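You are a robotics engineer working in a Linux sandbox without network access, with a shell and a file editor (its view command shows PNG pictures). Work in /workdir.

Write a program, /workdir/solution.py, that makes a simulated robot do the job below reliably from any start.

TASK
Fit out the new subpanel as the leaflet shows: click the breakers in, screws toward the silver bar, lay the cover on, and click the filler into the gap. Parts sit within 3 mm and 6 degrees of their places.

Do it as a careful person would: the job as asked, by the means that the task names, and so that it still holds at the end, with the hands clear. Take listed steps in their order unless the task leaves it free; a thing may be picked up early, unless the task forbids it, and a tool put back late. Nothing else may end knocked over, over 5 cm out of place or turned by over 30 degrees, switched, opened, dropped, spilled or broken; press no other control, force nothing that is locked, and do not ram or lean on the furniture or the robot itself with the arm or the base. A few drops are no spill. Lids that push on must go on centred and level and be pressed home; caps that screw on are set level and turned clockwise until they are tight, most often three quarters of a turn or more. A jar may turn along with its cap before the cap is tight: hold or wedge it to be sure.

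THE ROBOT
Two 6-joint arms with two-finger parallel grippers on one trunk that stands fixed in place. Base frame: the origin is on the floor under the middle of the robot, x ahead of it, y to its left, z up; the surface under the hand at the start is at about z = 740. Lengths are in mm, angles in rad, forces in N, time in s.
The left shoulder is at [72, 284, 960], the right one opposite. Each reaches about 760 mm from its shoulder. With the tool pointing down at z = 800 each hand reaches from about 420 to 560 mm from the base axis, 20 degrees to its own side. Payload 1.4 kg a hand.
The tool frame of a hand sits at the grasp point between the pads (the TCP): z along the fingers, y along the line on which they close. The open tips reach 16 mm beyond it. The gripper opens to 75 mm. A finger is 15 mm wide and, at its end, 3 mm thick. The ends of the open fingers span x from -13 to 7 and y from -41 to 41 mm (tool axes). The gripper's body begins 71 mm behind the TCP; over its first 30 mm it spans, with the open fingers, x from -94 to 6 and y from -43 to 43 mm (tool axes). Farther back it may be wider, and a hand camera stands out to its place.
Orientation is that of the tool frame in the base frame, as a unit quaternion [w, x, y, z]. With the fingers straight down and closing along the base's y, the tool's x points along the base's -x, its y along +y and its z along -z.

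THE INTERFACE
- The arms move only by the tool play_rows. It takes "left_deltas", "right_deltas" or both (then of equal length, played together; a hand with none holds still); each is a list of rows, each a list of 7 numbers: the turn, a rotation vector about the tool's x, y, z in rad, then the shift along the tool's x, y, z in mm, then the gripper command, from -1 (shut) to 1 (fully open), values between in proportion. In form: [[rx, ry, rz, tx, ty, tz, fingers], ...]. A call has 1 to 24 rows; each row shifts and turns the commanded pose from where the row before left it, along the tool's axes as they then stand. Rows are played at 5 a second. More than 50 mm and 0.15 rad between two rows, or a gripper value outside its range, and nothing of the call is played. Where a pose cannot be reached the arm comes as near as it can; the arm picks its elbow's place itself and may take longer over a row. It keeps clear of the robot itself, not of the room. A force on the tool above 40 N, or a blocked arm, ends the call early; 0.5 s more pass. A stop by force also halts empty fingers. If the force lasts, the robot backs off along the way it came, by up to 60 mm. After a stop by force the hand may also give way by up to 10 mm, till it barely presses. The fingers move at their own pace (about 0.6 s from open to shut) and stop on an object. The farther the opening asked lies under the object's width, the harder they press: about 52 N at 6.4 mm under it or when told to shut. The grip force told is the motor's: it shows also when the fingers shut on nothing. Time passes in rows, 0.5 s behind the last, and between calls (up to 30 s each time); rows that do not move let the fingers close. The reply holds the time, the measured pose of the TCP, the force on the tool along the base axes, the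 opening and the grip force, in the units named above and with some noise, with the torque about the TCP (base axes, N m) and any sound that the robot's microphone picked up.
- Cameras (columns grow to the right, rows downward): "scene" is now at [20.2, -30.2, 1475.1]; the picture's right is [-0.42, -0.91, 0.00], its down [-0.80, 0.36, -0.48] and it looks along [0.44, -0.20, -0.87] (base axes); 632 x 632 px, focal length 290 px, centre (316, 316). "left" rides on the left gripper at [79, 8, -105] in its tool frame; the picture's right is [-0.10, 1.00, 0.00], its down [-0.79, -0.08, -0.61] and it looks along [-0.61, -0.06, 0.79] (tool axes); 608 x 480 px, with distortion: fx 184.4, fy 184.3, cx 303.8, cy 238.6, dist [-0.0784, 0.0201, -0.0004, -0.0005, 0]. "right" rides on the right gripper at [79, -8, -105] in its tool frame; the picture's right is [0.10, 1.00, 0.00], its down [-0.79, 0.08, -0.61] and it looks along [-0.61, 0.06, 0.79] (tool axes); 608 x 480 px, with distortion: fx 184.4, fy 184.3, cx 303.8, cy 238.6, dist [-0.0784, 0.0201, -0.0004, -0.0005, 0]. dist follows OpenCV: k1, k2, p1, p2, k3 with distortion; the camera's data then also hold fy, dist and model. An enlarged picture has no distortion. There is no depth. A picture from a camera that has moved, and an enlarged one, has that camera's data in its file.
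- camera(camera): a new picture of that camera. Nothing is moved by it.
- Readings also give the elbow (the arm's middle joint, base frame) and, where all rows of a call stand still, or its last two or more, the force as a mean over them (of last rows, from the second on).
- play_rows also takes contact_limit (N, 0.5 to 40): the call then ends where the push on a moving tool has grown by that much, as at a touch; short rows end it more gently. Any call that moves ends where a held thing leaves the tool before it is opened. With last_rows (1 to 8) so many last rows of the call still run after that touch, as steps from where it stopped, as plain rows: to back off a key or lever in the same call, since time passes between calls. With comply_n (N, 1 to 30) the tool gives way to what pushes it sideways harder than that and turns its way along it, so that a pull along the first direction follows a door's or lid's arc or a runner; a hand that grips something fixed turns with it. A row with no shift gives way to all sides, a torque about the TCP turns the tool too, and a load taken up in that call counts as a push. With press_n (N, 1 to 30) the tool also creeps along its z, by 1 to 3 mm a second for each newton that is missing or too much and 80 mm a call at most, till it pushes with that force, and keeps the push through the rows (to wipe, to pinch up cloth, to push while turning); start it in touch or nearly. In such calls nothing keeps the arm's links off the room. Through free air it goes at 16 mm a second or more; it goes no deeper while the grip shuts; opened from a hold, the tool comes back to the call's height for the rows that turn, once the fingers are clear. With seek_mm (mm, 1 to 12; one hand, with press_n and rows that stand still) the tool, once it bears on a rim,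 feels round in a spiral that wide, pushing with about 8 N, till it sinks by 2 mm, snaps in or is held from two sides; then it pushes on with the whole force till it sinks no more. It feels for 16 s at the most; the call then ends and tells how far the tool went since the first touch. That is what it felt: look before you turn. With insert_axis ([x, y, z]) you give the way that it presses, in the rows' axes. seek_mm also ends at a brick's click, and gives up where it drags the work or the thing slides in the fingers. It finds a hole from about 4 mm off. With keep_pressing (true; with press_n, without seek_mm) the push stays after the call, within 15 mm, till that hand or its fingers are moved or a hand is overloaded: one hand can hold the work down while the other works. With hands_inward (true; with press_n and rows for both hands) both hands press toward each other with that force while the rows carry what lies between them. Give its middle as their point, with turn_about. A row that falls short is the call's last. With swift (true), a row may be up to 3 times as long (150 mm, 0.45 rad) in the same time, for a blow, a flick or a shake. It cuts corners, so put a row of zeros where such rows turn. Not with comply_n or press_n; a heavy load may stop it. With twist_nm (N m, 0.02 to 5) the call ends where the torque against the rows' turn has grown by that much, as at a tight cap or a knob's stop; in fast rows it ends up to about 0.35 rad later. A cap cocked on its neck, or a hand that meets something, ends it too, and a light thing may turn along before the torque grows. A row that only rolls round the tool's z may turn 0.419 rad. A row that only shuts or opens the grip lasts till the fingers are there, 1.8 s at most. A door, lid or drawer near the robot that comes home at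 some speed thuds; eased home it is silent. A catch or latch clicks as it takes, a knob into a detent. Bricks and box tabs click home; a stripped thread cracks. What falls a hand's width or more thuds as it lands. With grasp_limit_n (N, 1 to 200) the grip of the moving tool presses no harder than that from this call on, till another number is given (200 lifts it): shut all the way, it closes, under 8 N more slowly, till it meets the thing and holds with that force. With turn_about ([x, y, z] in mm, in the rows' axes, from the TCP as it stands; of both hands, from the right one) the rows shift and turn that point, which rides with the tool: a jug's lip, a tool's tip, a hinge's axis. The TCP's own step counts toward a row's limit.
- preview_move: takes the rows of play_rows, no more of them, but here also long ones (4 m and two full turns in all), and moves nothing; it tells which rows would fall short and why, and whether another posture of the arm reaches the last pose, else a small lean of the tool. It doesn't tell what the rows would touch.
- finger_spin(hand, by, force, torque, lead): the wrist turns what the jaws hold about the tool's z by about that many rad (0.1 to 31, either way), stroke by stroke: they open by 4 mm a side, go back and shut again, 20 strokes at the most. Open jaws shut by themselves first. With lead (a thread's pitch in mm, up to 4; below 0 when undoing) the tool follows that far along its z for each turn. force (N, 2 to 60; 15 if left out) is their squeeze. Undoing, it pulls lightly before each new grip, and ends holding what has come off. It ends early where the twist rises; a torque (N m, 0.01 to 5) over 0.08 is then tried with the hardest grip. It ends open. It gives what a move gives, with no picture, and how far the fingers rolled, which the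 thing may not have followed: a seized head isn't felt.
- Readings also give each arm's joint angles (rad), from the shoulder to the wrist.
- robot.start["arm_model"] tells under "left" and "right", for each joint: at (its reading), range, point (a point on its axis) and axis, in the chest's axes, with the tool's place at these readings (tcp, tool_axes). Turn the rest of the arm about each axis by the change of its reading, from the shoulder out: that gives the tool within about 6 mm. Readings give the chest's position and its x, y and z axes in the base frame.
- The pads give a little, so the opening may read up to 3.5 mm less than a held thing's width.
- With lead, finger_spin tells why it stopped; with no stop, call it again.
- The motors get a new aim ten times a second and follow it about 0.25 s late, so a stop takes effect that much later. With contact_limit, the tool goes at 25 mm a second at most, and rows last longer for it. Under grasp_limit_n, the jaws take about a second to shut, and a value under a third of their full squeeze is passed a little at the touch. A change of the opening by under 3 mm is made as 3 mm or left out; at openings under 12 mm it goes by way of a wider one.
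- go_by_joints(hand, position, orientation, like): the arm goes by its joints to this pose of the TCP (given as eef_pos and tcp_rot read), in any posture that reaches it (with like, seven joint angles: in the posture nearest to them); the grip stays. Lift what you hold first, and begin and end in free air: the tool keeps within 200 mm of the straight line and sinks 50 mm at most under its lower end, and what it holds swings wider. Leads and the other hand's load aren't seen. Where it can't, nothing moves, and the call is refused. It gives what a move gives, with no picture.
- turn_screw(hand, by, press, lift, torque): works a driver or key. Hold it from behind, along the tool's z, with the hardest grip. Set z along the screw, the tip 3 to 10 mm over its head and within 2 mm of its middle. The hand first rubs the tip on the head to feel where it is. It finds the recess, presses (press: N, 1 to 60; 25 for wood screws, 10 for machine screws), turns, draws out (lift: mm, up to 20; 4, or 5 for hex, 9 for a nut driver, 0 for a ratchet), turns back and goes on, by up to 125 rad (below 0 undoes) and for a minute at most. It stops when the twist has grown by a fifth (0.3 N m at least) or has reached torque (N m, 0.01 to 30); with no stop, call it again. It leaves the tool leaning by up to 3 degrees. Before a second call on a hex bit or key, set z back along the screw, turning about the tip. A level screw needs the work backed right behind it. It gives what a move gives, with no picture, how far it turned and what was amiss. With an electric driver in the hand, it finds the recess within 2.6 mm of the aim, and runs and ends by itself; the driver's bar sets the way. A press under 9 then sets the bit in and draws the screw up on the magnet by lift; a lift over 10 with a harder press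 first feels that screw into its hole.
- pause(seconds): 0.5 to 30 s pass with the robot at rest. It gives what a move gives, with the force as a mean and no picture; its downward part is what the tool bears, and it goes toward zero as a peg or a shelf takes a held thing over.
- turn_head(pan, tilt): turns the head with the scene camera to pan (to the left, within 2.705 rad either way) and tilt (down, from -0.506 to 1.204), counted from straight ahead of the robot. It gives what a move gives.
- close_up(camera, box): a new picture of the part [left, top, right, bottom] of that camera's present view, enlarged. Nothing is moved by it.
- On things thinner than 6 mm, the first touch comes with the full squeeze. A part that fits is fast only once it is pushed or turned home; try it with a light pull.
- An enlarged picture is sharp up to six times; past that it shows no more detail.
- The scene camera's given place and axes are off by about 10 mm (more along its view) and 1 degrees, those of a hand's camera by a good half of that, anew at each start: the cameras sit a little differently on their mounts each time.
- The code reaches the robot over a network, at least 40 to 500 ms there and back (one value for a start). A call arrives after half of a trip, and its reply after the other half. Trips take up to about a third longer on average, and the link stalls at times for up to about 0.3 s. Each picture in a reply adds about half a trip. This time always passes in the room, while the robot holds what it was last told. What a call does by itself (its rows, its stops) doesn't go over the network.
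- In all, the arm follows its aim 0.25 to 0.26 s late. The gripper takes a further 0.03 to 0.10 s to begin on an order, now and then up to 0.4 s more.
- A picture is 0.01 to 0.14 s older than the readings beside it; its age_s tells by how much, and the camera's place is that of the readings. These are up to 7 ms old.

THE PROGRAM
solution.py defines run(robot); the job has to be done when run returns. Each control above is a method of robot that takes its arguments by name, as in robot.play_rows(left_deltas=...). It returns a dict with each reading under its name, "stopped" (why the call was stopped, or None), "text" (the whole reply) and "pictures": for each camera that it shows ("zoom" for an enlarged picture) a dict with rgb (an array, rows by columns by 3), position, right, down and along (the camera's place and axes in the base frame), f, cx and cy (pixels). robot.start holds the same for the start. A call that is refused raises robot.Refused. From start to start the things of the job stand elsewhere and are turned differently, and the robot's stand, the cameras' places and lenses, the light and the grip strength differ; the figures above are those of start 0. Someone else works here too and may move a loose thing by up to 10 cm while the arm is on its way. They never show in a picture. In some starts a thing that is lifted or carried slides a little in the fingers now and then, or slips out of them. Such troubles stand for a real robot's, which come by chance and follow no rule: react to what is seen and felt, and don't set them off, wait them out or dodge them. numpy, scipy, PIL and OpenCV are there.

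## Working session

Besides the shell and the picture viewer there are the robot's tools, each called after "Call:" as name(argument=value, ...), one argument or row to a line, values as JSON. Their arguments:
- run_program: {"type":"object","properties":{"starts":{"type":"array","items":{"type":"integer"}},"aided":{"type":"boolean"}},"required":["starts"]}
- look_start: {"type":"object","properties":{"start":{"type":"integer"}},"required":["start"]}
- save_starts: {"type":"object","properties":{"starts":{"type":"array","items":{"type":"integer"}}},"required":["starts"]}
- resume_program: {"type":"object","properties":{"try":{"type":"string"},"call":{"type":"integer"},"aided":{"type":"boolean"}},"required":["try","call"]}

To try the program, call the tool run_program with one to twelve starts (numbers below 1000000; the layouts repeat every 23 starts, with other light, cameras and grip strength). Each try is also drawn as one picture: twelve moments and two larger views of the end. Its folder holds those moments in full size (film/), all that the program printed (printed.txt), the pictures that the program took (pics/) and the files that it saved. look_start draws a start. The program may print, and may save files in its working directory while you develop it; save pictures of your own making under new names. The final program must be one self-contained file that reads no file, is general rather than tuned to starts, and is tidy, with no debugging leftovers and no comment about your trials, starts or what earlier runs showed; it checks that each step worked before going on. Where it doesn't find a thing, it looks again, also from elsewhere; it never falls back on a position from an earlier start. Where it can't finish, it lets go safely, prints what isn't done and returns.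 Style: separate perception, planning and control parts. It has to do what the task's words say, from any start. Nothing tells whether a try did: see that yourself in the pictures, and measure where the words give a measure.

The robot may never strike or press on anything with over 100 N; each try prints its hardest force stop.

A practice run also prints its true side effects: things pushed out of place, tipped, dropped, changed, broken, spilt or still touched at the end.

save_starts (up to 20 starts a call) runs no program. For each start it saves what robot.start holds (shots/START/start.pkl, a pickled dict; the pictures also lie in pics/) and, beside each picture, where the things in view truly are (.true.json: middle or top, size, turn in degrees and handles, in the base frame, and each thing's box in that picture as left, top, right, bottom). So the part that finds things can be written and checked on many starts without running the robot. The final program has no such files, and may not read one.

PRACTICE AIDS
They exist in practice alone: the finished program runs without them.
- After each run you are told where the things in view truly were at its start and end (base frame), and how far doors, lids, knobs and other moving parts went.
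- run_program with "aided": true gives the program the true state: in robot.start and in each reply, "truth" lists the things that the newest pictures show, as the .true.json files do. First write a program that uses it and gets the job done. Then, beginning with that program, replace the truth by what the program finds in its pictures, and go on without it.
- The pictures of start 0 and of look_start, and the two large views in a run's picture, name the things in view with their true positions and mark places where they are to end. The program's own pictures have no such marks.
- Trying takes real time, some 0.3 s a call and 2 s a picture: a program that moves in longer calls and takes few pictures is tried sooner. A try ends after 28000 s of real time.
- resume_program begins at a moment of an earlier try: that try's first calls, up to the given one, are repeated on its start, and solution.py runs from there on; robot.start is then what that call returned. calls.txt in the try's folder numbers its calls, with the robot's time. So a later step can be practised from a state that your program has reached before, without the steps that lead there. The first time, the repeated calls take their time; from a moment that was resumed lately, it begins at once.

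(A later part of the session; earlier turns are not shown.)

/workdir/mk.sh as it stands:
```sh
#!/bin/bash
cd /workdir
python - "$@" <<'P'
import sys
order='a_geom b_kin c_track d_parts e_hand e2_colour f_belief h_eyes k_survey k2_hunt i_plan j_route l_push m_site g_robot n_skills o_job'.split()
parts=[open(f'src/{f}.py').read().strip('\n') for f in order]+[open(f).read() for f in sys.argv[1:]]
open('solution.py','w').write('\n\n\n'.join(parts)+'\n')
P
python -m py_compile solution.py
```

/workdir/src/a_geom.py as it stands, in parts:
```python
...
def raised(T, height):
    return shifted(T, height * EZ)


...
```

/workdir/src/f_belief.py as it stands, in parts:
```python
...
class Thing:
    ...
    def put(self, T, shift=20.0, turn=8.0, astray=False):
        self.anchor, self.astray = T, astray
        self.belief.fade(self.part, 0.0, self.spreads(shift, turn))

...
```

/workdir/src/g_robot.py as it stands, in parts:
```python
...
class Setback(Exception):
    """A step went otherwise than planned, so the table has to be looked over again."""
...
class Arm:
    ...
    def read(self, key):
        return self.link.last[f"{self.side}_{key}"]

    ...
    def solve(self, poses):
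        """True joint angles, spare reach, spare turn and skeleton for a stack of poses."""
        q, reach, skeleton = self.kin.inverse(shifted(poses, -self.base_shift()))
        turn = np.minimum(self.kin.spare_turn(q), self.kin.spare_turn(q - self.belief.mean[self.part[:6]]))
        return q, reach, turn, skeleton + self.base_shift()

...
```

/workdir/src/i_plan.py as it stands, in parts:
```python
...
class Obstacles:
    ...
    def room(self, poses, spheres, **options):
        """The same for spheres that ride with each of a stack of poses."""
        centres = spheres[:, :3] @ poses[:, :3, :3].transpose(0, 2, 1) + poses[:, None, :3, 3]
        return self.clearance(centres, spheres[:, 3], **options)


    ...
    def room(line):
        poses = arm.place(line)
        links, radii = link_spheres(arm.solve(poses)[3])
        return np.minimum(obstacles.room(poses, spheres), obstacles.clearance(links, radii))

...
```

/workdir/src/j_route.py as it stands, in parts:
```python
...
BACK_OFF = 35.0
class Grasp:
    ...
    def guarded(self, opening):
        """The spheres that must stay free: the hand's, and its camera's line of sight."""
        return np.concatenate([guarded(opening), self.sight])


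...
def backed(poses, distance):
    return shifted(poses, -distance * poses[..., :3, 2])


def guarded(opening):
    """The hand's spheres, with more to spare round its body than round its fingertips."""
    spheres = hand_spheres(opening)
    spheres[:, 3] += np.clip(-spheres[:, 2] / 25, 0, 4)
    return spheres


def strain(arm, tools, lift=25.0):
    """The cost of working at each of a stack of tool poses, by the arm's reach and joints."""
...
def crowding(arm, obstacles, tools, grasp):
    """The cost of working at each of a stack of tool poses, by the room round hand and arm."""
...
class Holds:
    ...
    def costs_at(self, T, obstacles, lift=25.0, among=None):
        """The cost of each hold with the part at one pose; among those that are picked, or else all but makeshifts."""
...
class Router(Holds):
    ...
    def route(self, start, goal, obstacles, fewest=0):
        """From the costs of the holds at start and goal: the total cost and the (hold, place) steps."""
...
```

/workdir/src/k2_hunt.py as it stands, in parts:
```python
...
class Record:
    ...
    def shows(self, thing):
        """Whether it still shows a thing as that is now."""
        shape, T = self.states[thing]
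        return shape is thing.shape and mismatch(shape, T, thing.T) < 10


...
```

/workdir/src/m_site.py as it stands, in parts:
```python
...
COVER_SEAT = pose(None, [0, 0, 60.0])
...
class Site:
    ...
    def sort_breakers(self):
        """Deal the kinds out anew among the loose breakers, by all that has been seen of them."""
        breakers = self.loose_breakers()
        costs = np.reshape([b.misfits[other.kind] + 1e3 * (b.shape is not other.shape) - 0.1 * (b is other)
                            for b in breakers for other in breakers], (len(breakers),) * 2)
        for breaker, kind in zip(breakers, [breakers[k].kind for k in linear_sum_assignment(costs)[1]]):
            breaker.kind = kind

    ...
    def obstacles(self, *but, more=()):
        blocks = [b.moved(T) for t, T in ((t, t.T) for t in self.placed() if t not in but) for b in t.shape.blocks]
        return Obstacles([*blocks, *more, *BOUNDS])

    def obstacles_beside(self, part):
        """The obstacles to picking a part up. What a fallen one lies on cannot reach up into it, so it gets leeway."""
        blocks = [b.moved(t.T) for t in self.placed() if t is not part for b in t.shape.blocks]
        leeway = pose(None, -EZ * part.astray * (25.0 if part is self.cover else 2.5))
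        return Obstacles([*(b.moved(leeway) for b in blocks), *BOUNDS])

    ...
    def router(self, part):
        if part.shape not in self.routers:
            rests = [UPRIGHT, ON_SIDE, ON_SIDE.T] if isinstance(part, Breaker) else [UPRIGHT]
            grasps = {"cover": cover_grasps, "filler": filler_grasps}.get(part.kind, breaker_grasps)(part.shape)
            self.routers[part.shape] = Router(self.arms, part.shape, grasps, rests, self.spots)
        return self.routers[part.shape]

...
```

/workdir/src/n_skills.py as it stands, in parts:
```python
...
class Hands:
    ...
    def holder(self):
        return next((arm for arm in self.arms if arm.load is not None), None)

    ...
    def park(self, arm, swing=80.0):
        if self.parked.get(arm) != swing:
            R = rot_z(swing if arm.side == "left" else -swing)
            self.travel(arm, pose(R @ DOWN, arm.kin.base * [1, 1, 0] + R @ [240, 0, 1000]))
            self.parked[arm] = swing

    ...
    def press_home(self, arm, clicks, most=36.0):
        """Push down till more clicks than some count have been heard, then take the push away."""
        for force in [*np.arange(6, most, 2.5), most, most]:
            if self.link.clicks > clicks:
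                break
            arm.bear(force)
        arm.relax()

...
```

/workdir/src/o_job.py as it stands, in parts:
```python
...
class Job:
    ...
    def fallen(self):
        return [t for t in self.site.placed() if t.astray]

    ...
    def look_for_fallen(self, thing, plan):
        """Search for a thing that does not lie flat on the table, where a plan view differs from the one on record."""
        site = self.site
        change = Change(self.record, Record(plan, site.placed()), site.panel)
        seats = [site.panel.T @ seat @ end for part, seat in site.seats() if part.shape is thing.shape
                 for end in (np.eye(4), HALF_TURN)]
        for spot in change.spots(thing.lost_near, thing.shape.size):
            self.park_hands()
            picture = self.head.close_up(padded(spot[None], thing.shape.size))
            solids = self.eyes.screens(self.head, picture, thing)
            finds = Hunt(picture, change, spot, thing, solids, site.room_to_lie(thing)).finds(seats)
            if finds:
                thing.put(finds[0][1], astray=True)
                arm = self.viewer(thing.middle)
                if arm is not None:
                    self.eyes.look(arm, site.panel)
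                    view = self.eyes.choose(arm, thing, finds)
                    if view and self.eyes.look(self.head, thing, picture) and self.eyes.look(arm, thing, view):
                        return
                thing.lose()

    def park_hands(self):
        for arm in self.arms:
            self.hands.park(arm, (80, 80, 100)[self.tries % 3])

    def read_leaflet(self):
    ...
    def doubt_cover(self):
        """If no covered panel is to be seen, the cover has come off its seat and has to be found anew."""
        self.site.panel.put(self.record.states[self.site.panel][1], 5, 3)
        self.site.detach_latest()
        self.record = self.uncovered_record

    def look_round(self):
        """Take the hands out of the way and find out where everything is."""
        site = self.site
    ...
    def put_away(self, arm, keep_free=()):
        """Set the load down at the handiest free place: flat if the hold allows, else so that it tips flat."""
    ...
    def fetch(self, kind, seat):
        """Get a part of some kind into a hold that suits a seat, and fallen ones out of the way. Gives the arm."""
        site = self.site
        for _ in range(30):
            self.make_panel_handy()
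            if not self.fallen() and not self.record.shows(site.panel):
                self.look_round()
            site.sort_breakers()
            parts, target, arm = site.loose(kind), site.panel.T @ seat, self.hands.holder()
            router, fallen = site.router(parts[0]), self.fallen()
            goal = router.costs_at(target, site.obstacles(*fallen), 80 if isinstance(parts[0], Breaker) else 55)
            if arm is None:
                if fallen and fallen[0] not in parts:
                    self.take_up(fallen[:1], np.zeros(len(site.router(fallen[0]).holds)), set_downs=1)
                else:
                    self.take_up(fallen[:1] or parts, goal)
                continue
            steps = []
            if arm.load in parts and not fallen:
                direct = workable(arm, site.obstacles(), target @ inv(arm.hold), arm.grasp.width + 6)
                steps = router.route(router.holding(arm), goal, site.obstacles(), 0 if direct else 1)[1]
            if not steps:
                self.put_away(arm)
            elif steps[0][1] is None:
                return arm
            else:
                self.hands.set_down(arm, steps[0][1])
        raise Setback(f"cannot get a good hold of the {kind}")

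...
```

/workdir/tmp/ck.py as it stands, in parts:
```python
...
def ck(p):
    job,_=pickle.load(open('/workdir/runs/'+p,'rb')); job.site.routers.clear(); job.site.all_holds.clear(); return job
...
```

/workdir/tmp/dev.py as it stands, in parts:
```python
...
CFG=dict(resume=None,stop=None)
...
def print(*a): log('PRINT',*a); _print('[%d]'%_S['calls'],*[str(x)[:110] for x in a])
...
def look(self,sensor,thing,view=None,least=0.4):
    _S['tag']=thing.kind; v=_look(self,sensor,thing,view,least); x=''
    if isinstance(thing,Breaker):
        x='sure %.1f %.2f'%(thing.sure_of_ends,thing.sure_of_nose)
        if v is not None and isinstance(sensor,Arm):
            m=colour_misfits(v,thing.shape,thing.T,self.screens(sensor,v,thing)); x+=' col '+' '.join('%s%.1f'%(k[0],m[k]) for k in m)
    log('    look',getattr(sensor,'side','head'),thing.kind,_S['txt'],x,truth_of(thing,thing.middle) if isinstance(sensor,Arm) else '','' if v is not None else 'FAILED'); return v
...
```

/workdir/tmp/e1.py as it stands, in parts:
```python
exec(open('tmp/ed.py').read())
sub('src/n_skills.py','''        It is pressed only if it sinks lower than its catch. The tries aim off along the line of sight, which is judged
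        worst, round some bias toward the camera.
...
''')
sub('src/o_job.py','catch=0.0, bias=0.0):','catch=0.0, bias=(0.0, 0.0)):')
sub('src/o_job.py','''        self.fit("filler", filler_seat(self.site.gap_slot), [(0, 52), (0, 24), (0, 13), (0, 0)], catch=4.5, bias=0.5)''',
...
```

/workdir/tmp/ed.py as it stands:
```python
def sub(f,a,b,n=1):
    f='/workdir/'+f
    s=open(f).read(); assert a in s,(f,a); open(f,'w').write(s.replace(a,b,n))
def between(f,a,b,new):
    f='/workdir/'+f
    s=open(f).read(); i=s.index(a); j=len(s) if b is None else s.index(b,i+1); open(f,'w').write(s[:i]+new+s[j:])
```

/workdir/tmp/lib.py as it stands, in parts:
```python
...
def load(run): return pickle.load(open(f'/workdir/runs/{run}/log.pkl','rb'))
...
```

View /workdir/tmp/a.png

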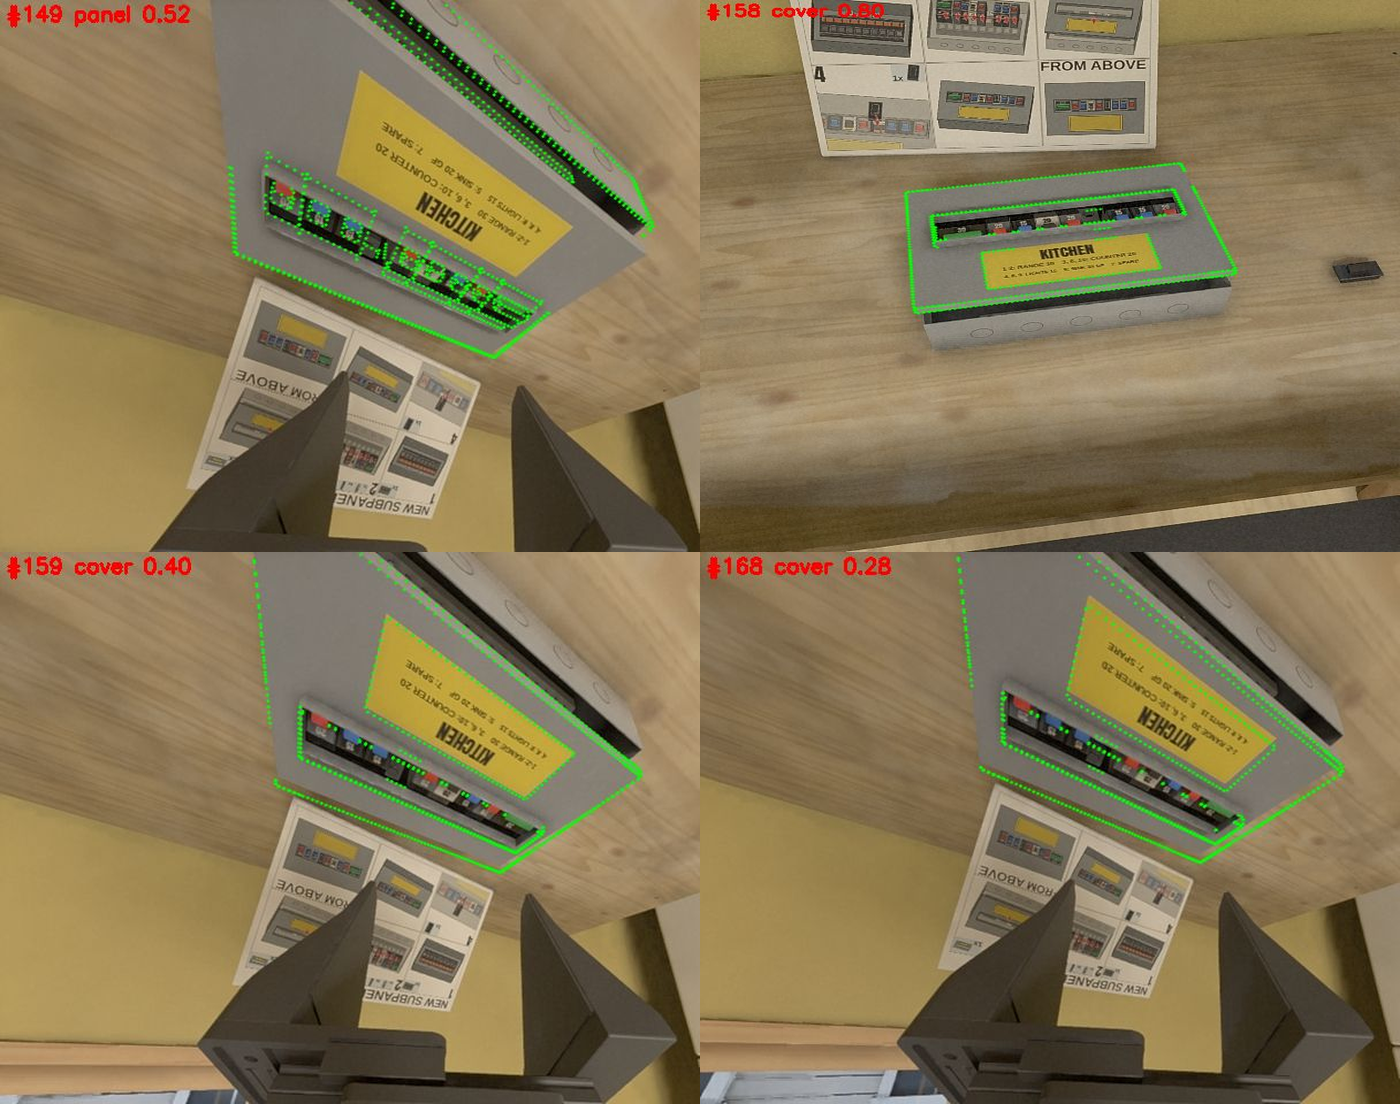

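```bash
cd /workdir && grep -n "clicks" src/g_robot.py && python - <<'E'
exec(open('tmp/ed.py').read())
sub('src/o_job.py','''                    self.eyes.look(arm, site.panel)
                    view =''','''                    if thing is not site.cover:
                        self.eyes.look(arm, site.panel)
                    view =''')
sub('src/o_job.py','''        for arm in self.arms:
            self.hands.park(arm, (80, 80, 100)[self.tries % 3])
''','''        """Take the hands out of the head's view. A load that leaves no way for that is set down first."""
        swing = (80, 80, 100)[self.tries % 3]
        for arm in self.arms:
            try:
                self.hands.park(arm, swing)
            except Setback:
                if arm.load is None:
                    raise
                self.put_away(arm)
                self.hands.park(arm, swing)
''')
sub('src/o_job.py','''        self.record = self.uncovered_record

    def look_round''','''        self.record = self.uncovered_record
        raise Setback("the cover is off its seat")

    def look_round''')
sub('src/o_job.py','''            if not self.fallen() and not self.record.shows(site.panel):
                self.look_round()
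            site.sort_breakers()''','''            if not (self.fallen() or self.hands.holder() or self.record.shows(site.panel)):
                self.look_round()
            site.sort_breakers()''')
sub('src/n_skills.py','''        """Push down till more clicks than some count have been heard, then take the push away."""
        for force in [*np.arange(6, most, 2.5), most, most]:
            if self.link.clicks > clicks:''','''        """Push down till the count of clicks that hold is no longer what it was, then take the push away."""
        for force in [*np.arange(6, most, 2.5), most, most]:
            if self.link.clicks != clicks:''')
E
cat tmp/dev.py | head -150; cat runs/074_start40/calls.txt | sed -n 1000,1008p
```

```text
13:        self.robot, self.last, self.clicks = robot, dict(robot.start), 0
22:        self.clicks += heard.count("snap") - heard.count("pop")
import pickle,time,os,sys,types,traceback,functools
np.set_printoptions(precision=1,suppress=True,linewidth=200)
CFG=dict(resume=None,stop=None)
_S=dict(n=0,calls=0,job=None,t0=time.time(),tag='')
_F=[]
def log(*a):
    if not _F: _F.append(open('log.txt','w'))
    _print('[%d %.0f]'%(_S['calls'],_S['job'].link.last['time'] if _S['job'] else 0),*a,file=_F[0],flush=True)
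import builtins
_print=builtins.print
def print(*a): log('PRINT',*a); _print('[%d]'%_S['calls'],*[str(x)[:110] for x in a])
_call=Link.call
def call(self,name,**k):
    r=_call(self,name,**k); _S['calls']+=1
    if name=='play_rows':
        side='left' if 'left_deltas' in k else 'right'
        heard=[l for l in r['text'].split('\n') if l.startswith('heard')]
        if (r['stopped'] and 'as much as' not in r['stopped']) or heard: log('   !',side,r['stopped'],heard,r[side+'_force'],r[side+'_finger_gap'])
    return r
Link.call=call
_bf=Eyes.best_fit
def best_fit(self,view,shape,T,spread,pivot,solids,slides=()):
    fit=_bf(self,view,shape,T,spread,pivot,solids,slides); _S['fit']=fit
    if view.width<1000:
        _S['n']+=1
        im=(255*(view.rgb/255.)**.7).astype(np.uint8).copy()
        for p in Edges(view,shape,fit.T,3,solids).pixels: cv2.circle(im,tuple(np.round(p*16).astype(int)),12,(0,255,0),-1,cv2.LINE_AA,4)
        cv2.putText(im,'#%d %s %.2f'%(_S['n'],_S['tag'],fit.score),(5,18),0,.6,(255,0,0),2)
        cv2.imwrite('n%03d.jpg'%_S['n'],im[:,:,::-1],[1,80])
    _S['txt']='#%d sc %.2f least %.2f merit %.2f moved %s %.1fdeg'%(_S['n'],fit.score,fit.quality,fit.merit,twist_between(T,fit.T,pivot)[:3],gap(T,fit.T)[1])
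    return fit
Eyes.best_fit=best_fit
_look=Eyes.look
def truth_of(thing,p):
    t=_S['job'].link.last.get('truth')
    if not t: return ''
    t=t['things'] if isinstance(t,dict) else t
    t=[x for x in t if 'centre' in x and (thing.kind.split()[0] in x['name'] if thing.kind!='panel' else x['name']=='new subpanel')]
    if not t: return ' T:unseen'
    x=min(t,key=lambda x:np.linalg.norm(np.array(x['centre'])-p)); d=np.array(x['centre'])-p
    return ' T:%s tilt%s'%(d[:2].round(),x['tilt']) if np.linalg.norm(d[:2])>14 else ''
def look(self,sensor,thing,view=None,least=0.4):
    _S['tag']=thing.kind; v=_look(self,sensor,thing,view,least); x=''
    if isinstance(thing,Breaker):
        x='sure %.1f %.2f'%(thing.sure_of_ends,thing.sure_of_nose)
        if v is not None and isinstance(sensor,Arm):
            m=colour_misfits(v,thing.shape,thing.T,self.screens(sensor,v,thing)); x+=' col '+' '.join('%s%.1f'%(k[0],m[k]) for k in m)
    log('    look',getattr(sensor,'side','head'),thing.kind,_S['txt'],x,truth_of(thing,thing.middle) if isinstance(sensor,Arm) else '','' if v is not None else 'FAILED'); return v
Eyes.look=look
_lih=Eyes.look_in_hand
def lih(self,arm,view=None,doubt=1.0):
    _S['tag']='hand '+arm.load.kind; v=_lih(self,arm,view,doubt); D=inv(arm.grasp.T)@inv(arm.hold)
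    log('    inhand',_S['txt'],'off nominal',D[:3,3],np.degrees(rotvec(D[:3,:3])),'' if v is not None else 'FAILED'); return v
Eyes.look_in_hand=lih
def desc(g):
    if abs(g.T[0,1])>.9 and g.width>20: return 'W%s/%d'%(g.T[1:3,2].round(1),g.area)
    d=g.T[:3,2]; return ('N%+.0f'%np.degrees(np.arctan2(-d[0]-d[1],-d[2])) if g.width<51 else 'H')+'/%d'%g.area
def wrap_(cls,name,before=None,after=None):
    f=getattr(cls,name)
    def g(self,*a,**k):
        if before: before(self,*a,**k)
        r=f(self,*a,**k)
        if after: after(self,r,*a,**k)
        return r
    setattr(cls,name,g)
wrap_(Hands,'pick',lambda s,a,p,g:log('  pick',a.side,p.kind,desc(g),p.middle))
wrap_(Hands,'let_down',lambda s,a,P:(_S.pop('seat',0),None)[1] or log('  set_down',a.side,apply(P,a.load.shape.middle),P[2,:3]))
wrap_(Hands,'push',lambda s,t,a,dr,tools,e:log('  drag' if dr else '  push',a.side,t.kind,t.middle,'->',apply(e,t.shape.middle),'at',apply(inv(t.T),apply(tools[1],PAD))),lambda s,r,t,*a:log('  pushed to',t.middle,'%.0f'%heading(t.T[:3,0])))
wrap_(Hands,'install',lambda s,a,seat,*r:(_S.update(seat=seat),log('  install',a.side,a.load.kind,desc(a.grasp))))
def rel(a): 
    D=inv(_S['job'].site.panel.T@_S['seat'])@a.pose()@a.hold; return '%s %s'%(D[:3,3],np.degrees(rotvec(D[:3,:3])))
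wrap_(Hands,'sight',None,lambda s,r,a,seat:log('    rel',rel(a)))
wrap_(Hands,'lower_into',None,lambda s,r,a,*x:log('    lowered',rel(a),'F',a.read('force')))
wrap_(Hands,'press_home',None,lambda s,r,a,*x:log('    pressed',s.link.clicks,rel(a) if a.load else '','F',a.read('force')))
wrap_(Hands,'press_again',lambda s,a,g,seat:log('  press_again',a.side,desc(g),seat[:3,3]))
wrap_(Arm,'feel_down',None,lambda s,r,*a:log('    feel left %.1f'%r,s.read('force')))
wrap_(Arm,'bear',None,lambda s,r,f:log('      bear %.1f'%f,s.read('force'),s.read('wrist_torque'),rel(s) if s.load is not None and 'seat' in _S else ''))
wrap_(Job,'look_near',lambda s,p:log('  look_near',p))
wrap_(Arm,'set_opening',None,lambda s,r,o:log('    opening %.0f ->'%o,s.read('finger_gap'),s.read('force')))
wrap_(Job,'look_for_fallen',lambda s,t,p:(_S.update(hunted=t),log('  look_for_fallen',t.kind,t.lost_near)))
_finds=Hunt.finds
def finds(self,seats):
    t0=time.time(); job=_S['job']; r=_finds(self,seats); _S['n']+=1; kind=_S['hunted'].kind
    t=job.link.last.get('truth') or []; t=t['things'] if isinstance(t,dict) else t; t=[x for x in t if 'centre' in x and kind.split()[0] in x['name']]
    v=self.change.view
    pickle.dump(dict(rgb=self.view.rgb,f=self.view.f,centre=self.view.centre,cam=self.view.T,kind=kind,solids=self.solids,spot=self.spot,truth=t,seats=seats,map=(self.change.map*127).astype(np.int8),plan=(v.f,v.centre,v.T),
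        blocks=[(b.low,b.high,x.T@b.frame) for x in job.site.placed() for b in x.shape.blocks],found=r),open('h%03d.pkl'%_S['n'],'wb'))
    im=(255*(self.view.rgb/255.)**.7).astype(np.uint8).copy()
    for fs,c in zip(r,((0,255,0),)):
        for p in Edges(self.view,self.shape,fs[1],3,self.solids).pixels: cv2.circle(im,tuple(np.round(p*16).astype(int)),12,c,-1,cv2.LINE_AA,4)
    cv2.imwrite('n%03d.jpg'%_S['n'],im[:,:,::-1],[1,80])
    t=min(t,key=lambda x:np.linalg.norm(np.array(x['centre'])-self.spot),default=None)
    log('    hunt #%d %.0fs'%(_S['n'],time.time()-t0),self.spot[:2].round(),t and 'T:%s t%.0f'%(np.round(t['centre']),t['tilt']),*['| %.2f %s t%.0f'%(w,apply(T,self.shape.middle).round(),np.degrees(np.arccos(T[2,2]))) for w,T in r[:3]]); return r
Hunt.finds=finds
wrap_(Eyes,'choose',lambda s,a,t,f:_S.update(tag='choose'),lambda s,r,a,t,f:log('    choose',r is not None,t.middle,'t%.0f'%np.degrees(np.arccos(min(t.T[2,2],1))),t.astray))
_follow=Arm.follow
def follow(self,poses,step=40.,turn=7.,**k):
    r=_follow(self,poses,step,turn,**k)
    if len(poses) and step>=40:
        d,a=gap(self.pose(),poses[-1])
        if d>8 or a>3: log('    path end error %.1f mm %.1f deg'%(d,a),self.side,poses[0][:3,3],poses[-1][:3,3],self.pose()[:3,3],len(poses),self.joints().round(2).tolist(),[l for l in self.link.last['text'].split('\n') if not l.startswith(('left','right','chest','head','time'))])
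    return r
Arm.follow=follow
_cm=calibrate_mount
def calibrate_mount(arm):
    r=_cm(arm); log('  mount',arm.side,r,(arm.mount-arm.mount_told)[:3,3],'%.1f'%gap(arm.mount,arm.mount_told)[1]); return r
def _module():
    m=types.ModuleType('sol'); m.__dict__.update(globals()); sys.modules['sol']=m
    for c in list(globals().values()):
        if isinstance(c,type) and c.__module__==__name__: c.__module__='sol'
def save(job,name):
    _module(); r=job.link.robot; job.link.robot=None; [os.remove(f) for f in os.listdir('.') if f.startswith('ck_secure')]; job.link.last.pop('pictures',None)
    pickle.dump((job,_S['calls']),open(name,'wb')); job.link.robot=r
class Stop(Exception): pass
_att=Job.attempt
def attempt(self,step,*a):
    name=step.__name__+''.join('%g'%x for x in a if np.isscalar(x))
    if self.slots and name in ('prepare','make_panel_handy','choose_order'): return True
    log('STEP',name,'real %.0f'%(time.time()-_S['t0'])); save(self,'ck_%s.pkl'%name)
    if name==CFG['stop']: raise Stop
    return _att(self,step,*a)
Job.attempt=attempt
wrap_(Job,'look_round',None,lambda s,r:log('  survey',[(t.kind[:3],t.middle[:2].round().astype(int).tolist()) for t in s.site.placed()]))
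def run(robot):
    if CFG.get('main'): _S['job']=job=Job(robot); return CFG['main'](job)
    if isinstance(CFG['resume'],list):
        when=lambda p:[float(l.split()[1][:-1]) for l in open('/workdir/runs/'+p.split('/')[0]+'/log.txt') if 'STEP '+p.split('ck_')[1][:-4]+' ' in l][-1]
        CFG['resume']=min(CFG['resume'],key=lambda p:abs(when(p)-robot.start['time']))
    if CFG['resume']:
        _module(); job,_S['calls']=pickle.load(open('/workdir/runs/'+CFG['resume'],'rb')); job.link.robot=robot; job.link.last.update(robot.start); job.site.routers.clear()
    else: job=Job(robot)
    _S['job']=job
    try: job.run(); print('FINISHED real %.0f'%(time.time()-_S['t0']))
    except Stop: log('stopped')
    except Exception: log(traceback.format_exc()); _print(traceback.format_exc()[-500:]); save(job,'ck_fail.pkl')
1000 1370.6 s play_rows
1001 1371.4 s play_rows
1002 1372.3 s play_rows
1003 1374.8 s play_rows
1004 1376.8 s play_rows
1005 1382.0 s play_rows
1006 1384.3 s play_rows
1007 1385.5 s turn_head
1008 1385.7 s close_up
```

```bash
cd /workdir && cat > tmp/cfg_res.py <<'E'
CFG.update(resume=['074_start40/ck_fit_filler.pkl','074_start52/ck_fit_filler.pkl','074_start33/ck_fit_filler.pkl'])
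E
./mk.sh tmp/dev.py tmp/cfg_res.py; grep -h "STEP fit_filler" runs/074_start*/log.txt
```

```text
[990 1215] STEP fit_filler real 1026
[1004 1377] STEP fit_filler real 1148
[1108 1380] STEP fit_filler real 1143
```

Call:
resume_program(
  try="074_start40",
  call=1004,
  aided=true,
)

```text
start 40: the program ran to its end; ended at 1737 s after 118 calls; force stops 1, the hardest at 40 N; side effects: none; picture: runs/075_start40/film.png
truly, at the start (base frame, mm): new subpanel middle [610.0, -65.0, 774.0], turned -89.0 degrees; subpanel cover middle [806.0, 343.0, 750.0], turned 177.0 degrees; double breaker middle [457.0, 426.0, 765.0], turned 148.0 degrees; twenty amp breaker middle [429.0, 194.0, 778.0], turned -92.0 degrees; fifteen amp breaker middle [423.0, -267.0, 752.0], turned -95.0 degrees; ground fault breaker middle [542.0, 295.0, 752.0], turned -94.0 degrees; twenty amp breaker middle [289.0, 162.0, 752.0], turned -157.0 degrees; fifteen amp breaker middle [298.0, -353.0, 752.0], turned -33.0 degrees; fifteen amp breaker middle [665.0, -387.0, 752.0], turned -180.0 degrees; twenty amp breaker middle [406.0, -93.0, 752.0], turned -64.0 degrees; filler plate middle [479.0, -385.0, 750.0], turned 1.0 degrees
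truly, at the end (base frame, mm): new subpanel middle [535.0, -70.0, 774.0], turned -88.0 degrees; subpanel cover middle [548.0, -68.0, 821.0], turned -88.0 degrees; double breaker middle [547.0, 32.0, 793.0], turned -88.0 degrees; twenty amp breaker middle [548.0, -6.0, 794.0], turned -89.0 degrees; fifteen amp breaker middle [549.0, -32.0, 794.0], turned -88.0 degrees; ground fault breaker middle [550.0, -57.0, 794.0], turned -88.0 degrees; twenty amp breaker middle [550.0, -82.0, 794.0], turned -88.0 degrees; fifteen amp breaker middle [553.0, -158.0, 794.0], turned -89.0 degrees; fifteen amp breaker middle [552.0, -133.0, 794.0], turned -88.0 degrees; twenty amp breaker middle [553.0, -184.0, 794.0], turned -89.0 degrees; filler plate middle [479.0, -385.0, 750.0], turned 1.0 degrees
[1016] Setback: the cover is off its seat
[1030] Setback: cannot get a good hold of the cover
[1049] Setback: cannot get a good hold of the cover
[1067] Setback: cannot get a good hold of the cover
[1084] Setback: cannot get a good hold of the cover
[1103] Setback: cannot get a good hold of the cover
[1120] Setback: cannot get a good hold of the cover
[1122] Not done, still to go in: the cover, the filler.
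[1122] FINISHED real 1354
```

```bash
cd /workdir; cut -c1-200 runs/075_start40/log.txt | head -40; grep -n "def cover_grasps" -A22 src/*.py; grep -n "class Holds" -A32 src/*.py; grep -n "^def workable" -B2 -A40 src/i_plan.py
```

```text
[1004 1377] STEP lay_cover real 865
[1004 1377] STEP fit_filler real 865
[1016 1386]     look head leaflet #0 sc 0.95 least 0.95 merit 0.95 moved [-0. -0. -0.] 0.0deg   
[1016 1386]     look head panel #0 sc 0.39 least 0.39 merit 0.37 moved [10.   1.2  0.4] 0.2deg   FAILED
[1016 1386]     look head filler #0 sc 0.83 least 0.83 merit 0.83 moved [-0. -0. -0.] 0.0deg   
[1016 1386]     look head panel #0 sc 0.39 least 0.39 merit 0.39 moved [1.2 0.1 0.2] 0.1deg   FAILED
[1016 1386] PRINT Setback: the cover is off its seat
[1025 1407]     look head leaflet #0 sc 0.96 least 0.96 merit 0.96 moved [ 0.  0. -0.] 0.0deg   
[1025 1407]     look head panel #0 sc 0.38 least 0.34 merit 0.38 moved [-0.  -0.3  0. ] 0.1deg   FAILED
[1025 1407]     look head filler #0 sc 0.83 least 0.83 merit 0.83 moved [ 0.  0. -0.] 0.1deg   
[1025 1407]   look_for_fallen cover [537.5 -65.3 785.6]
[1027 1407]     hunt #1 41s [538. -65.] T:[548. -68. 821.] t7 | 1.79 [554. -64. 818.] t7 | 1.50 [531. -64. 847.] t12 | 1.39 [541. -64. 813.] t3
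[1030 1449]     choose True [553.6 -64.4 818.4] t7 True
[1030 1449]     look head cover #8 sc 0.80 least 0.79 merit 0.80 moved [ 0.  -0.  -0.1] 0.0deg   
[1030 1449]     look right cover #9 sc 0.76 least 0.76 merit 0.76 moved [-1.5  0.2 -1.1] 0.3deg   
[1030 1449]   survey [('lea', [901, -16]), ('pan', [538, -65]), ('fil', [480, -381]), ('cov', [554, -64])]
[1030 1449] PRINT Setback: cannot get a good hold of the cover
[1043 1463]     look head leaflet #9 sc 0.96 least 0.96 merit 0.96 moved [-0. -0. -0.] 0.0deg   
[1043 1463]     look head panel #9 sc 0.38 least 0.35 merit 0.38 moved [-0.1 -0.2  0. ] 0.2deg   FAILED
[1043 1463]     look head filler #9 sc 0.83 least 0.83 merit 0.83 moved [ 0. -0. -0.] 0.0deg   
[1043 1463]     look head cover #9 sc 0.19 least 0.06 merit 0.19 moved [-0.5 -2.4 -0.3] 0.1deg   FAILED
[1043 1463]   look_for_fallen cover [553.6 -64.4 818.3]
[1045 1463]     hunt #10 41s [554. -64.] T:[548. -68. 821.] t7 | 1.83 [553. -64. 818.] t7 | 1.47 [531. -54. 847.] t11 | 1.40 [526. -64. 852.] t15
[1049 1508]     choose True [553.5 -64.3 818.5] t7 True
[1049 1508]     look head cover #19 sc 0.80 least 0.80 merit 0.80 moved [-0. -0.  0.] 0.0deg   
[1049 1508]     look right cover #20 sc 0.75 least 0.75 merit 0.75 moved [ 0.1  0.2 -0. ] 0.1deg   
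[1049 1508]   survey [('lea', [901, -16]), ('pan', [538, -65]), ('fil', [480, -381]), ('cov', [554, -64])]
[1049 1508] PRINT Setback: cannot get a good hold of the cover
[1062 1521]     look head leaflet #20 sc 0.96 least 0.96 merit 0.96 moved [-0.  0. -0.] 0.0deg   
[1062 1521]     look head panel #20 sc 0.38 least 0.35 merit 0.38 moved [-0.1 -0.1  0. ] 0.2deg   FAILED
[1062 1521]     look head filler #20 sc 0.83 least 0.83 merit 0.83 moved [-0.1 -0.  -0. ] 0.1deg   
[1062 1521]     look head cover #20 sc 0.19 least 0.07 merit 0.19 moved [-0.4 -2.8 -0.1] 0.1deg   FAILED
[1062 1521]   look_for_fallen cover [553.5 -64.3 818.5]
[1064 1521]     hunt #21 44s [554. -64.] T:[548. -68. 821.] t7 | 1.80 [553. -64. 818.] t7 | 1.54 [536. -62. 840.] t10 | 1.39 [529. -67. 849.] t15
[1067 1563]     choose True [553.4 -64.3 818.5] t7 True
[1067 1563]     look head cover #28 sc 0.80 least 0.80 merit 0.80 moved [ 0. -0. -0.] 0.0deg   
[1067 1563]     look right cover #29 sc 0.75 least 0.75 merit 0.75 moved [ 0.2 -0.1  0. ] 0.1deg   
[1067 1563]   survey [('lea', [901, -16]), ('pan', [538, -65]), ('fil', [480, -381]), ('cov', [553, -64])]
[1067 1563] PRINT Setback: cannot get a good hold of the cover
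[1078 1574]     look head leaflet #29 sc 0.96 least 0.96 merit 0.96 moved [ 0. -0. -0.] 0.0deg   
src/j_route.py:84:def cover_grasps(shape):
src/j_route.py-85-    """By the collar round its window. Off its middle the cover slowly sags, so that is only for rescuing it."""
src/j_route.py-86-    corners = np.concatenate([b.corners() for b in shape.blocks[4:]])
src/j_route.py-87-    collar, grasps = Block(*np.stack([corners.min(0), corners.max(0)], 1)), []
src/j_route.py-88-    for offset in (0, -25, 25, -50, 50):
src/j_route.py-89-        for grasp in leaning_grasps(collar, 1, (0, 12, 24, 33), collar.low[2] + 4, shape.blocks[:4]):
src/j_route.py-90-            grasp.T, grasp.sight = shifted(grasp.T, offset * EX), SIGHT_LINE[:4]
src/j_route.py-91-            grasp.makeshift, grasp.penalty = offset != 0, np.sqrt(abs(offset))
src/j_route.py-92-            grasps.append(grasp)
src/j_route.py-93-    return firm(grasps, 90, 130)
src/j_route.py-94-
src/j_route.py-95-
src/j_route.py-96-def filler_grasps(shape):
src/j_route.py-97-    _, flange, _, handle = shape.blocks
src/j_route.py-98-    across = leaning_grasps(handle, 0, (0, 12, 24, 35, 45, 52), 15, [flange], 10)
src/j_route.py-99-    return firm(across + leaning_grasps(handle, 1, (0, 12, 24, 35, 45), 15, [flange], 14), 41, 79)
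src/j_route.py-100-
src/j_route.py-101-
src/j_route.py-102-def odd_filler_grasps(shape):
src/j_route.py-103-    plug, flange, _, handle = shape.blocks
src/j_route.py-104-    both = Block(*np.stack([flange.low * [1, 1, 0], flange.high], 1))
src/j_route.py-105-    lengthwise = grasps_round(both, 1, [handle], 6)
src/j_route.py-106-    for grasp in lengthwise:
src/j_route.py:161:class Holds:
src/j_route.py-162-    """The ways in which either arm may hold a part."""
src/j_route.py-163-
src/j_route.py-164-    def __init__(self, arms, grasps):
src/j_route.py-165-        self.holds = [(arm, grasp) for arm in arms for grasp in grasps]
src/j_route.py-166-
src/j_route.py-167-    def holding(self, arm):
src/j_route.py-168-        """The costs of the holds for a route that starts with an arm's present one."""
src/j_route.py-169-        return np.array([0 if hold == (arm, arm.grasp) else np.inf for hold in self.holds])
src/j_route.py-170-
src/j_route.py-171-    def costs_at(self, T, obstacles, lift=25.0, among=None):
src/j_route.py-172-        """The cost of each hold with the part at one pose; among those that are picked, or else all but makeshifts."""
src/j_route.py-173-        costs = np.full(len(self.holds), np.inf)
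src/j_route.py-174-        for k, (arm, grasp) in enumerate(self.holds):
src/j_route.py-175-            tool = (T @ grasp.T)[None]
src/j_route.py-176-            if tool[0, 2, 2] < -0.2 and (not grasp.makeshift if among is None else among[k]):
src/j_route.py-177-                cost = strain(arm, tool, lift)[0] + grasp.penalty
src/j_route.py-178-                if np.isfinite(cost):
src/j_route.py-179-                    costs[k] = cost + crowding(arm, obstacles, tool, grasp)[0]
src/j_route.py-180-        return costs
src/j_route.py-181-
src/j_route.py-182-
src/j_route.py-183-class Router(Holds):
src/j_route.py-184-    """Finds the cheapest series of picks and set-downs that brings a part to a goal."""
src/j_route.py-185-
src/j_route.py-186-    def __init__(self, arms, shape, grasps, rests, spots):
src/j_route.py-187-        super().__init__(arms, grasps)
src/j_route.py-188-        self.shape, self.body, self.grasps = shape, filled(shape), grasps
src/j_route.py-189-        turned = np.array([pose(rot_z(yaw)) for yaw in range(0, 360, 20)])
src/j_route.py-190-        level = Obstacles([Block(sym(1), sym(1), sym(1))])
src/j_route.py-191-        self.places, self.strain = [], []
src/j_route.py-192-        for rest in (resting(shape, R) for R in rests):
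src/j_route.py-193-            places = np.concatenate([shifted(turned @ rest, [x, y, 0]) for x, y in spots])
```

```bash
cd /workdir && cat tmp/ck.py; ls runs/075_start40/*.pkl; sed -n 1,83p src/j_route.py | grep -n "def strain" ; grep -n "def strain" -A48 src/*.py; sed -n 183,240p src/j_route.py
```

```text
import types,sys,pickle
exec(open('/workdir/tmp/lib.py').read())
m=types.ModuleType('sol'); m.__dict__.update(globals()); sys.modules['sol']=m
def ck(p):
    job,_=pickle.load(open('/workdir/runs/'+p,'rb')); job.site.routers.clear(); job.site.all_holds.clear(); return job
Site.top_grip=0.5
runs/075_start40/ck_clear_hands.pkl
runs/075_start40/ck_fit_filler.pkl
runs/075_start40/ck_lay_cover.pkl
runs/075_start40/h001.pkl
runs/075_start40/h010.pkl
runs/075_start40/h021.pkl
runs/075_start40/h030.pkl
runs/075_start40/h039.pkl
runs/075_start40/h048.pkl
src/j_route.py:135:def strain(arm, tools, lift=25.0):
src/j_route.py-136-    """The cost of working at each of a stack of tool poses, by the arm's reach and joints."""
src/j_route.py-137-    cost = np.zeros(len(tools))
src/j_route.py-138-    for poses in (tools, backed(tools, BACK_OFF), raised(tools, lift)):
src/j_route.py-139-        alive = np.isfinite(cost)
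src/j_route.py-140-        if alive.any():
src/j_route.py-141-            _, reach, turn, _ = arm.solve(poses[alive])
src/j_route.py-142-            cost[alive] = np.maximum(cost[alive], 0.6 * shortfall(reach, 4, 30) + 0.6 * shortfall(turn, 0.05, 0.25))
src/j_route.py-143-    return cost
src/j_route.py-144-
src/j_route.py-145-
src/j_route.py-146-def crowding(arm, obstacles, tools, grasp):
src/j_route.py-147-    """The cost of working at each of a stack of tool poses, by the room round hand and arm."""
src/j_route.py-148-    wide, shut = grasp.guarded(grasp.opening), grasp.guarded(grasp.width)
src/j_route.py-149-    room = np.min([obstacles.room(backed(tools, d), wide) for d in (0, BACK_OFF / 2, BACK_OFF)]
src/j_route.py-150-                  + [obstacles.room(raised(tools, h), shut) + 0.5 for h in (0, 12, 30)], 0)
src/j_route.py-151-    links = obstacles.clearance(*link_spheres(arm.solve(tools)[3]))
src/j_route.py-152-    return 0.8 * shortfall(np.minimum(room, links), 2, 9)
src/j_route.py-153-
src/j_route.py-154-
src/j_route.py-155-def workable(arm, obstacles, tool, opening):
src/j_route.py-156-    """Whether the hand can work at a pose at all, now that things are known more closely than when planned."""
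src/j_route.py-157-    _, reach, turn, _ = arm.solve(tool[None])
src/j_route.py-158-    return reach[0] > 0 and turn[0] > 0 and obstacles.room(tool[None], hand_spheres(opening))[0] > 0
src/j_route.py-159-
src/j_route.py-160-
src/j_route.py-161-class Holds:
src/j_route.py-162-    """The ways in which either arm may hold a part."""
src/j_route.py-163-
src/j_route.py-164-    def __init__(self, arms, grasps):
src/j_route.py-165-        self.holds = [(arm, grasp) for arm in arms for grasp in grasps]
src/j_route.py-166-
src/j_route.py-167-    def holding(self, arm):
src/j_route.py-168-        """The costs of the holds for a route that starts with an arm's present one."""
src/j_route.py-169-        return np.array([0 if hold == (arm, arm.grasp) else np.inf for hold in self.holds])
src/j_route.py-170-
src/j_route.py-171-    def costs_at(self, T, obstacles, lift=25.0, among=None):
src/j_route.py-172-        """The cost of each hold with the part at one pose; among those that are picked, or else all but makeshifts."""
src/j_route.py-173-        costs = np.full(len(self.holds), np.inf)
src/j_route.py-174-        for k, (arm, grasp) in enumerate(self.holds):
src/j_route.py-175-            tool = (T @ grasp.T)[None]
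src/j_route.py-176-            if tool[0, 2, 2] < -0.2 and (not grasp.makeshift if among is None else among[k]):
src/j_route.py-177-                cost = strain(arm, tool, lift)[0] + grasp.penalty
src/j_route.py-178-                if np.isfinite(cost):
src/j_route.py-179-                    costs[k] = cost + crowding(arm, obstacles, tool, grasp)[0]
src/j_route.py-180-        return costs
src/j_route.py-181-
src/j_route.py-182-
src/j_route.py-183-class Router(Holds):
class Router(Holds):
    """Finds the cheapest series of picks and set-downs that brings a part to a goal."""

    def __init__(self, arms, shape, grasps, rests, spots):
        super().__init__(arms, grasps)
        self.shape, self.body, self.grasps = shape, filled(shape), grasps
        turned = np.array([pose(rot_z(yaw)) for yaw in range(0, 360, 20)])
        level = Obstacles([Block(sym(1), sym(1), sym(1))])
        self.places, self.strain = [], []
        for rest in (resting(shape, R) for R in rests):
            places = np.concatenate([shifted(turned @ rest, [x, y, 0]) for x, y in spots])
            costs = np.full((len(places), len(self.holds)), np.inf, np.float32)
            for k, (arm, grasp) in enumerate(self.holds):
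                room = level.room((rest @ grasp.T)[None], grasp.guarded(grasp.opening))[0]
                near = np.linalg.norm(places[:, :2, 3] - arm.kin.base[:2], axis=1) < 640
                if room >= 2:
                    costs[near, k] = strain(arm, places[near] @ grasp.T) + grasp.penalty + 0.8 * shortfall(room, 2, 9)
            useful = np.isfinite(costs).any(1)
            self.places.append(places[useful])
            self.strain.append(costs[useful])
        self.places = np.concatenate(self.places)
        self.strain = np.concatenate(self.strain) + brink((self.places @ np.r_[shape.middle, 1])[:, :2], spots)[:, None]

    def route(self, start, goal, obstacles, fewest=0):
        """From the costs of the holds at start and goal: the total cost and the (hold, place) steps."""
        free = obstacles.room(self.places, np.array([[*self.shape.middle, 0]]), cap=200, table=False)
        radius = np.sort(np.ptp(self.shape.corners, axis=0))[1] / 2
        rows = np.flatnonzero(free > radius + 12)
        costs = self.strain[rows] + (0.3 * np.maximum(radius + 90 - free[rows], 0) / 80)[:, None]
        checked = set()
        for _ in range(400):
            to_go, choices = [goal], []
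            for _ in range(4):
                leave = costs + to_go[-1]
                via = costs + (leave.min(1) + 1.0)[:, None]
                choices.append((via.argmin(0), leave.argmin(1)))
                to_go.append(via.min(0))
            totals = start + np.array(to_go)
            totals[:fewest] = np.inf
            depth, hold = np.unravel_index(totals.argmin(), totals.shape)
            if not np.isfinite(totals.min()):
                break
            steps = []
            for place_for, hold_for in choices[:depth][::-1]:
                steps.append((hold, place_for[hold]))
                hold = hold_for[place_for[hold]]
            unchecked = [row for _, row in steps if row not in checked]
            if not unchecked:
                return totals.min(), [(k, self.places[rows[row]]) for k, row in steps] + [(hold, None)]
            for row in unchecked:
                checked.add(row)
                T = self.places[rows[row]]
                fits = obstacles.room(T[None], self.body, table=False)[0] > 15
                among = np.isfinite(costs[row]) & fits
                costs[row] = np.maximum(costs[row], self.costs_at(T, obstacles, among=among))
        return np.inf, []
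```

```bash
cd /workdir && cat > tmp/t1.py <<'E'
exec(open('tmp/ck.py').read())
np.set_printoptions(precision=1,suppress=True,linewidth=200)
job=ck('075_start40/ck_clear_hands.pkl'); s=job.site
h=pickle.load(open('runs/075_start40/h001.pkl','rb'))
T=h['found'][0][1]; s.cover.put(T,3,2,astray=True)
r=s.router(s.cover)
print(s.panel.T, T)
for arm,g in r.holds:
    if g.makeshift and abs(g.T[0,3])>30: continue
    tool=(T@g.T)[None]
    st=strain(arm,tool,25)[0]
    if np.isfinite(st):
        o=s.obstacles_beside(s.cover)
        wide=g.guarded(g.opening)
        print(arm.side,g.T[:3,3],g.T[:3,2],'%.1f'%st,crowding(arm,o,tool,g),[o.room(backed(tool,d),wide) for d in (0,BACK_OFF/2,BACK_OFF)])
among=[True]*len(r.holds)
start=r.costs_at(T,s.obstacles_beside(s.cover),among=among); print(start)
goal=r.costs_at(s.panel.T@COVER_SEAT,s.obstacles(s.cover),55); print(goal)
print(r.route(start,goal,s.obstacles(s.cover))[0])
E
python tmp/t1.py
```

```text
[[  0.    1.    0.  537.5]
 [ -1.    0.    0.  -65.3]
 [  0.    0.    1.  740. ]
 [  0.    0.    0.    1. ]] [[  0.    1.    0.1 552.3]
 [ -1.    0.   -0.  -64.3]
 [ -0.   -0.1   1.  807.8]
 [  0.    0.    0.    1. ]]
[inf inf inf inf inf inf inf inf inf inf inf inf inf inf inf inf inf inf inf inf inf inf inf inf inf inf inf inf inf inf inf inf inf inf inf inf inf inf inf inf inf inf inf inf inf inf inf inf inf
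 inf inf inf inf inf inf inf inf inf inf inf inf inf inf inf inf inf inf inf inf inf inf inf inf inf inf inf inf inf inf inf inf inf inf inf inf inf inf inf inf inf inf inf inf inf inf inf inf inf
 inf inf inf inf inf inf inf inf inf inf inf inf inf inf inf inf inf inf inf inf inf inf inf inf inf inf inf inf inf inf inf inf inf inf inf inf inf inf inf inf inf inf]
[inf inf inf inf inf inf inf inf inf inf inf inf inf inf inf inf inf inf inf inf inf inf inf inf inf inf inf inf inf inf inf inf inf inf inf inf inf inf inf inf inf inf inf inf inf inf inf inf inf
 inf inf inf inf inf inf inf inf inf inf inf inf inf inf inf inf inf inf inf inf inf inf inf inf inf inf 0.8 inf inf inf inf inf inf inf inf inf inf inf inf inf inf inf inf inf inf inf inf inf inf
 inf inf inf inf inf inf inf inf inf inf inf inf inf inf inf inf inf inf inf inf inf inf inf inf inf inf inf inf inf inf inf inf inf inf inf inf inf inf inf inf inf inf]
inf
```

```bash
cd /workdir && cat >> tmp/t1.py <<'E'
rows=[]
for arm,g in r.holds:
    tool=(T@g.T)[None]
    P=np.concatenate([tool,backed(tool,BACK_OFF),raised(tool,25)])
    _,reach,turn,_=arm.solve(P)
    rows.append((reach.min(),arm.side,g.T[:3,3].round(),g.T[:3,2].round(2),reach,turn))
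for x in sorted(rows,key=lambda x:-x[0])[:10]: print(*x[1:])
E
python tmp/t1.py | tail -10; grep -n "def leaning_grasps" -A22 src/j_route.py;  grep -n "def firm" -A10 src/j_route.py
```

```text
left [-58.  15.  25.] [ 0.5  0.  -0.8] [-1.6 -4.3 -5.2] [0.  0.1 0. ]
right [33. 15. 25.] [-0.5 -0.  -0.8] [-1.5 -9.1 -5. ] [ 0. -0. -0.]
right [ 8. 15. 25.] [-0.5 -0.  -0.8] [-2.6 -9.3 -6.1] [ 0.1 -0.   0. ]
right [58. 15. 25.] [-0.5 -0.  -0.8] [ -1.6 -10.1  -5.1] [ 0.  -0.1 -0. ]
right [-17.  15.  25.] [-0.5 -0.  -0.8] [ -4.8 -10.6  -8.3] [0.1 0.  0.1]
left [-33.  15.  25.] [ 0.5  0.  -0.8] [ -9.1 -10.9 -12.7] [-0.  0. -0.]
right [-42.  15.  25.] [-0.5 -0.  -0.8] [ -8.1 -13.  -11.6] [0.1 0.1 0.1]
right [57. 15. 25.] [-0.4 -0.  -0.9] [ -7.8 -16.8 -12.2] [-0.  -0.1 -0.1]
right [32. 15. 25.] [-0.4 -0.  -0.9] [ -9.3 -17.7 -13.7] [ 0.  -0.1 -0. ]
right [ 7. 15. 25.] [-0.4 -0.  -0.9] [-12.  -19.7 -16.4] [ 0. -0. -0.]
34:def leaning_grasps(block, axis, leans, height, others, spare=16.0, depth=0.0):
35-    """Grasps across a block from above, leaning about the line on which the fingers close."""
36-    sideways = np.eye(3)[1 - axis]
37-    grasps = []
38-    for flip, lean in itertools.product((False, True), np.radians(sorted({*leans, *np.negative(leans)}))):
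39-        anchor = np.r_[block.middle[:2], height] + sideways * np.sin(lean) * depth
40-        grasps.append(Grasp(block, axis, -np.sin(lean) * sideways - np.cos(lean) * EZ, flip, anchor, EZ, others, spare))
41-    return grasps
42-
43-
44-def grasps_round(block, axis, others, inset):
45-    """Grasps across a block from all sides, at its corners and between them."""
46-    across = np.delete(np.eye(3), axis, 0)
47-    grasps = []
48-    for corner in itertools.product((-1, 0, 1), repeat=2):
49-        outward = np.array(corner) @ across
50-        for angle, flip in itertools.product(np.radians(range(0, 360, 18)), (False, True)):
51-            approach = np.array([np.cos(angle), np.sin(angle)]) @ across
52-            if approach @ unit(outward) < -0.65:
53-                anchor = block.middle + outward * np.maximum(block.half - inset, 0)
54-                grasps.append(Grasp(block, axis, approach, flip, anchor, -approach, others, 13.0))
55-                grasps[-1].penalty = 0.3
56-    return grasps
59:def firm(grasps, least, ample):
60-    for grasp in grasps:
61-        grasp.penalty += 0.35 * max(0, ample - grasp.area) / (ample - least)
62-    return [g for g in grasps if g.area >= least]
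63-
64-
65-def breaker_grasps(shape):
66-    body, nose, toggle = shape.blocks
67-    grasps = leaning_grasps(nose, 1, (0, 12, 24, 35), 56, [body, toggle])
68-    for grasp in grasps:
69-        grasp.T = shifted(grasp.T, -grasp.footprint[0] * EX)
```

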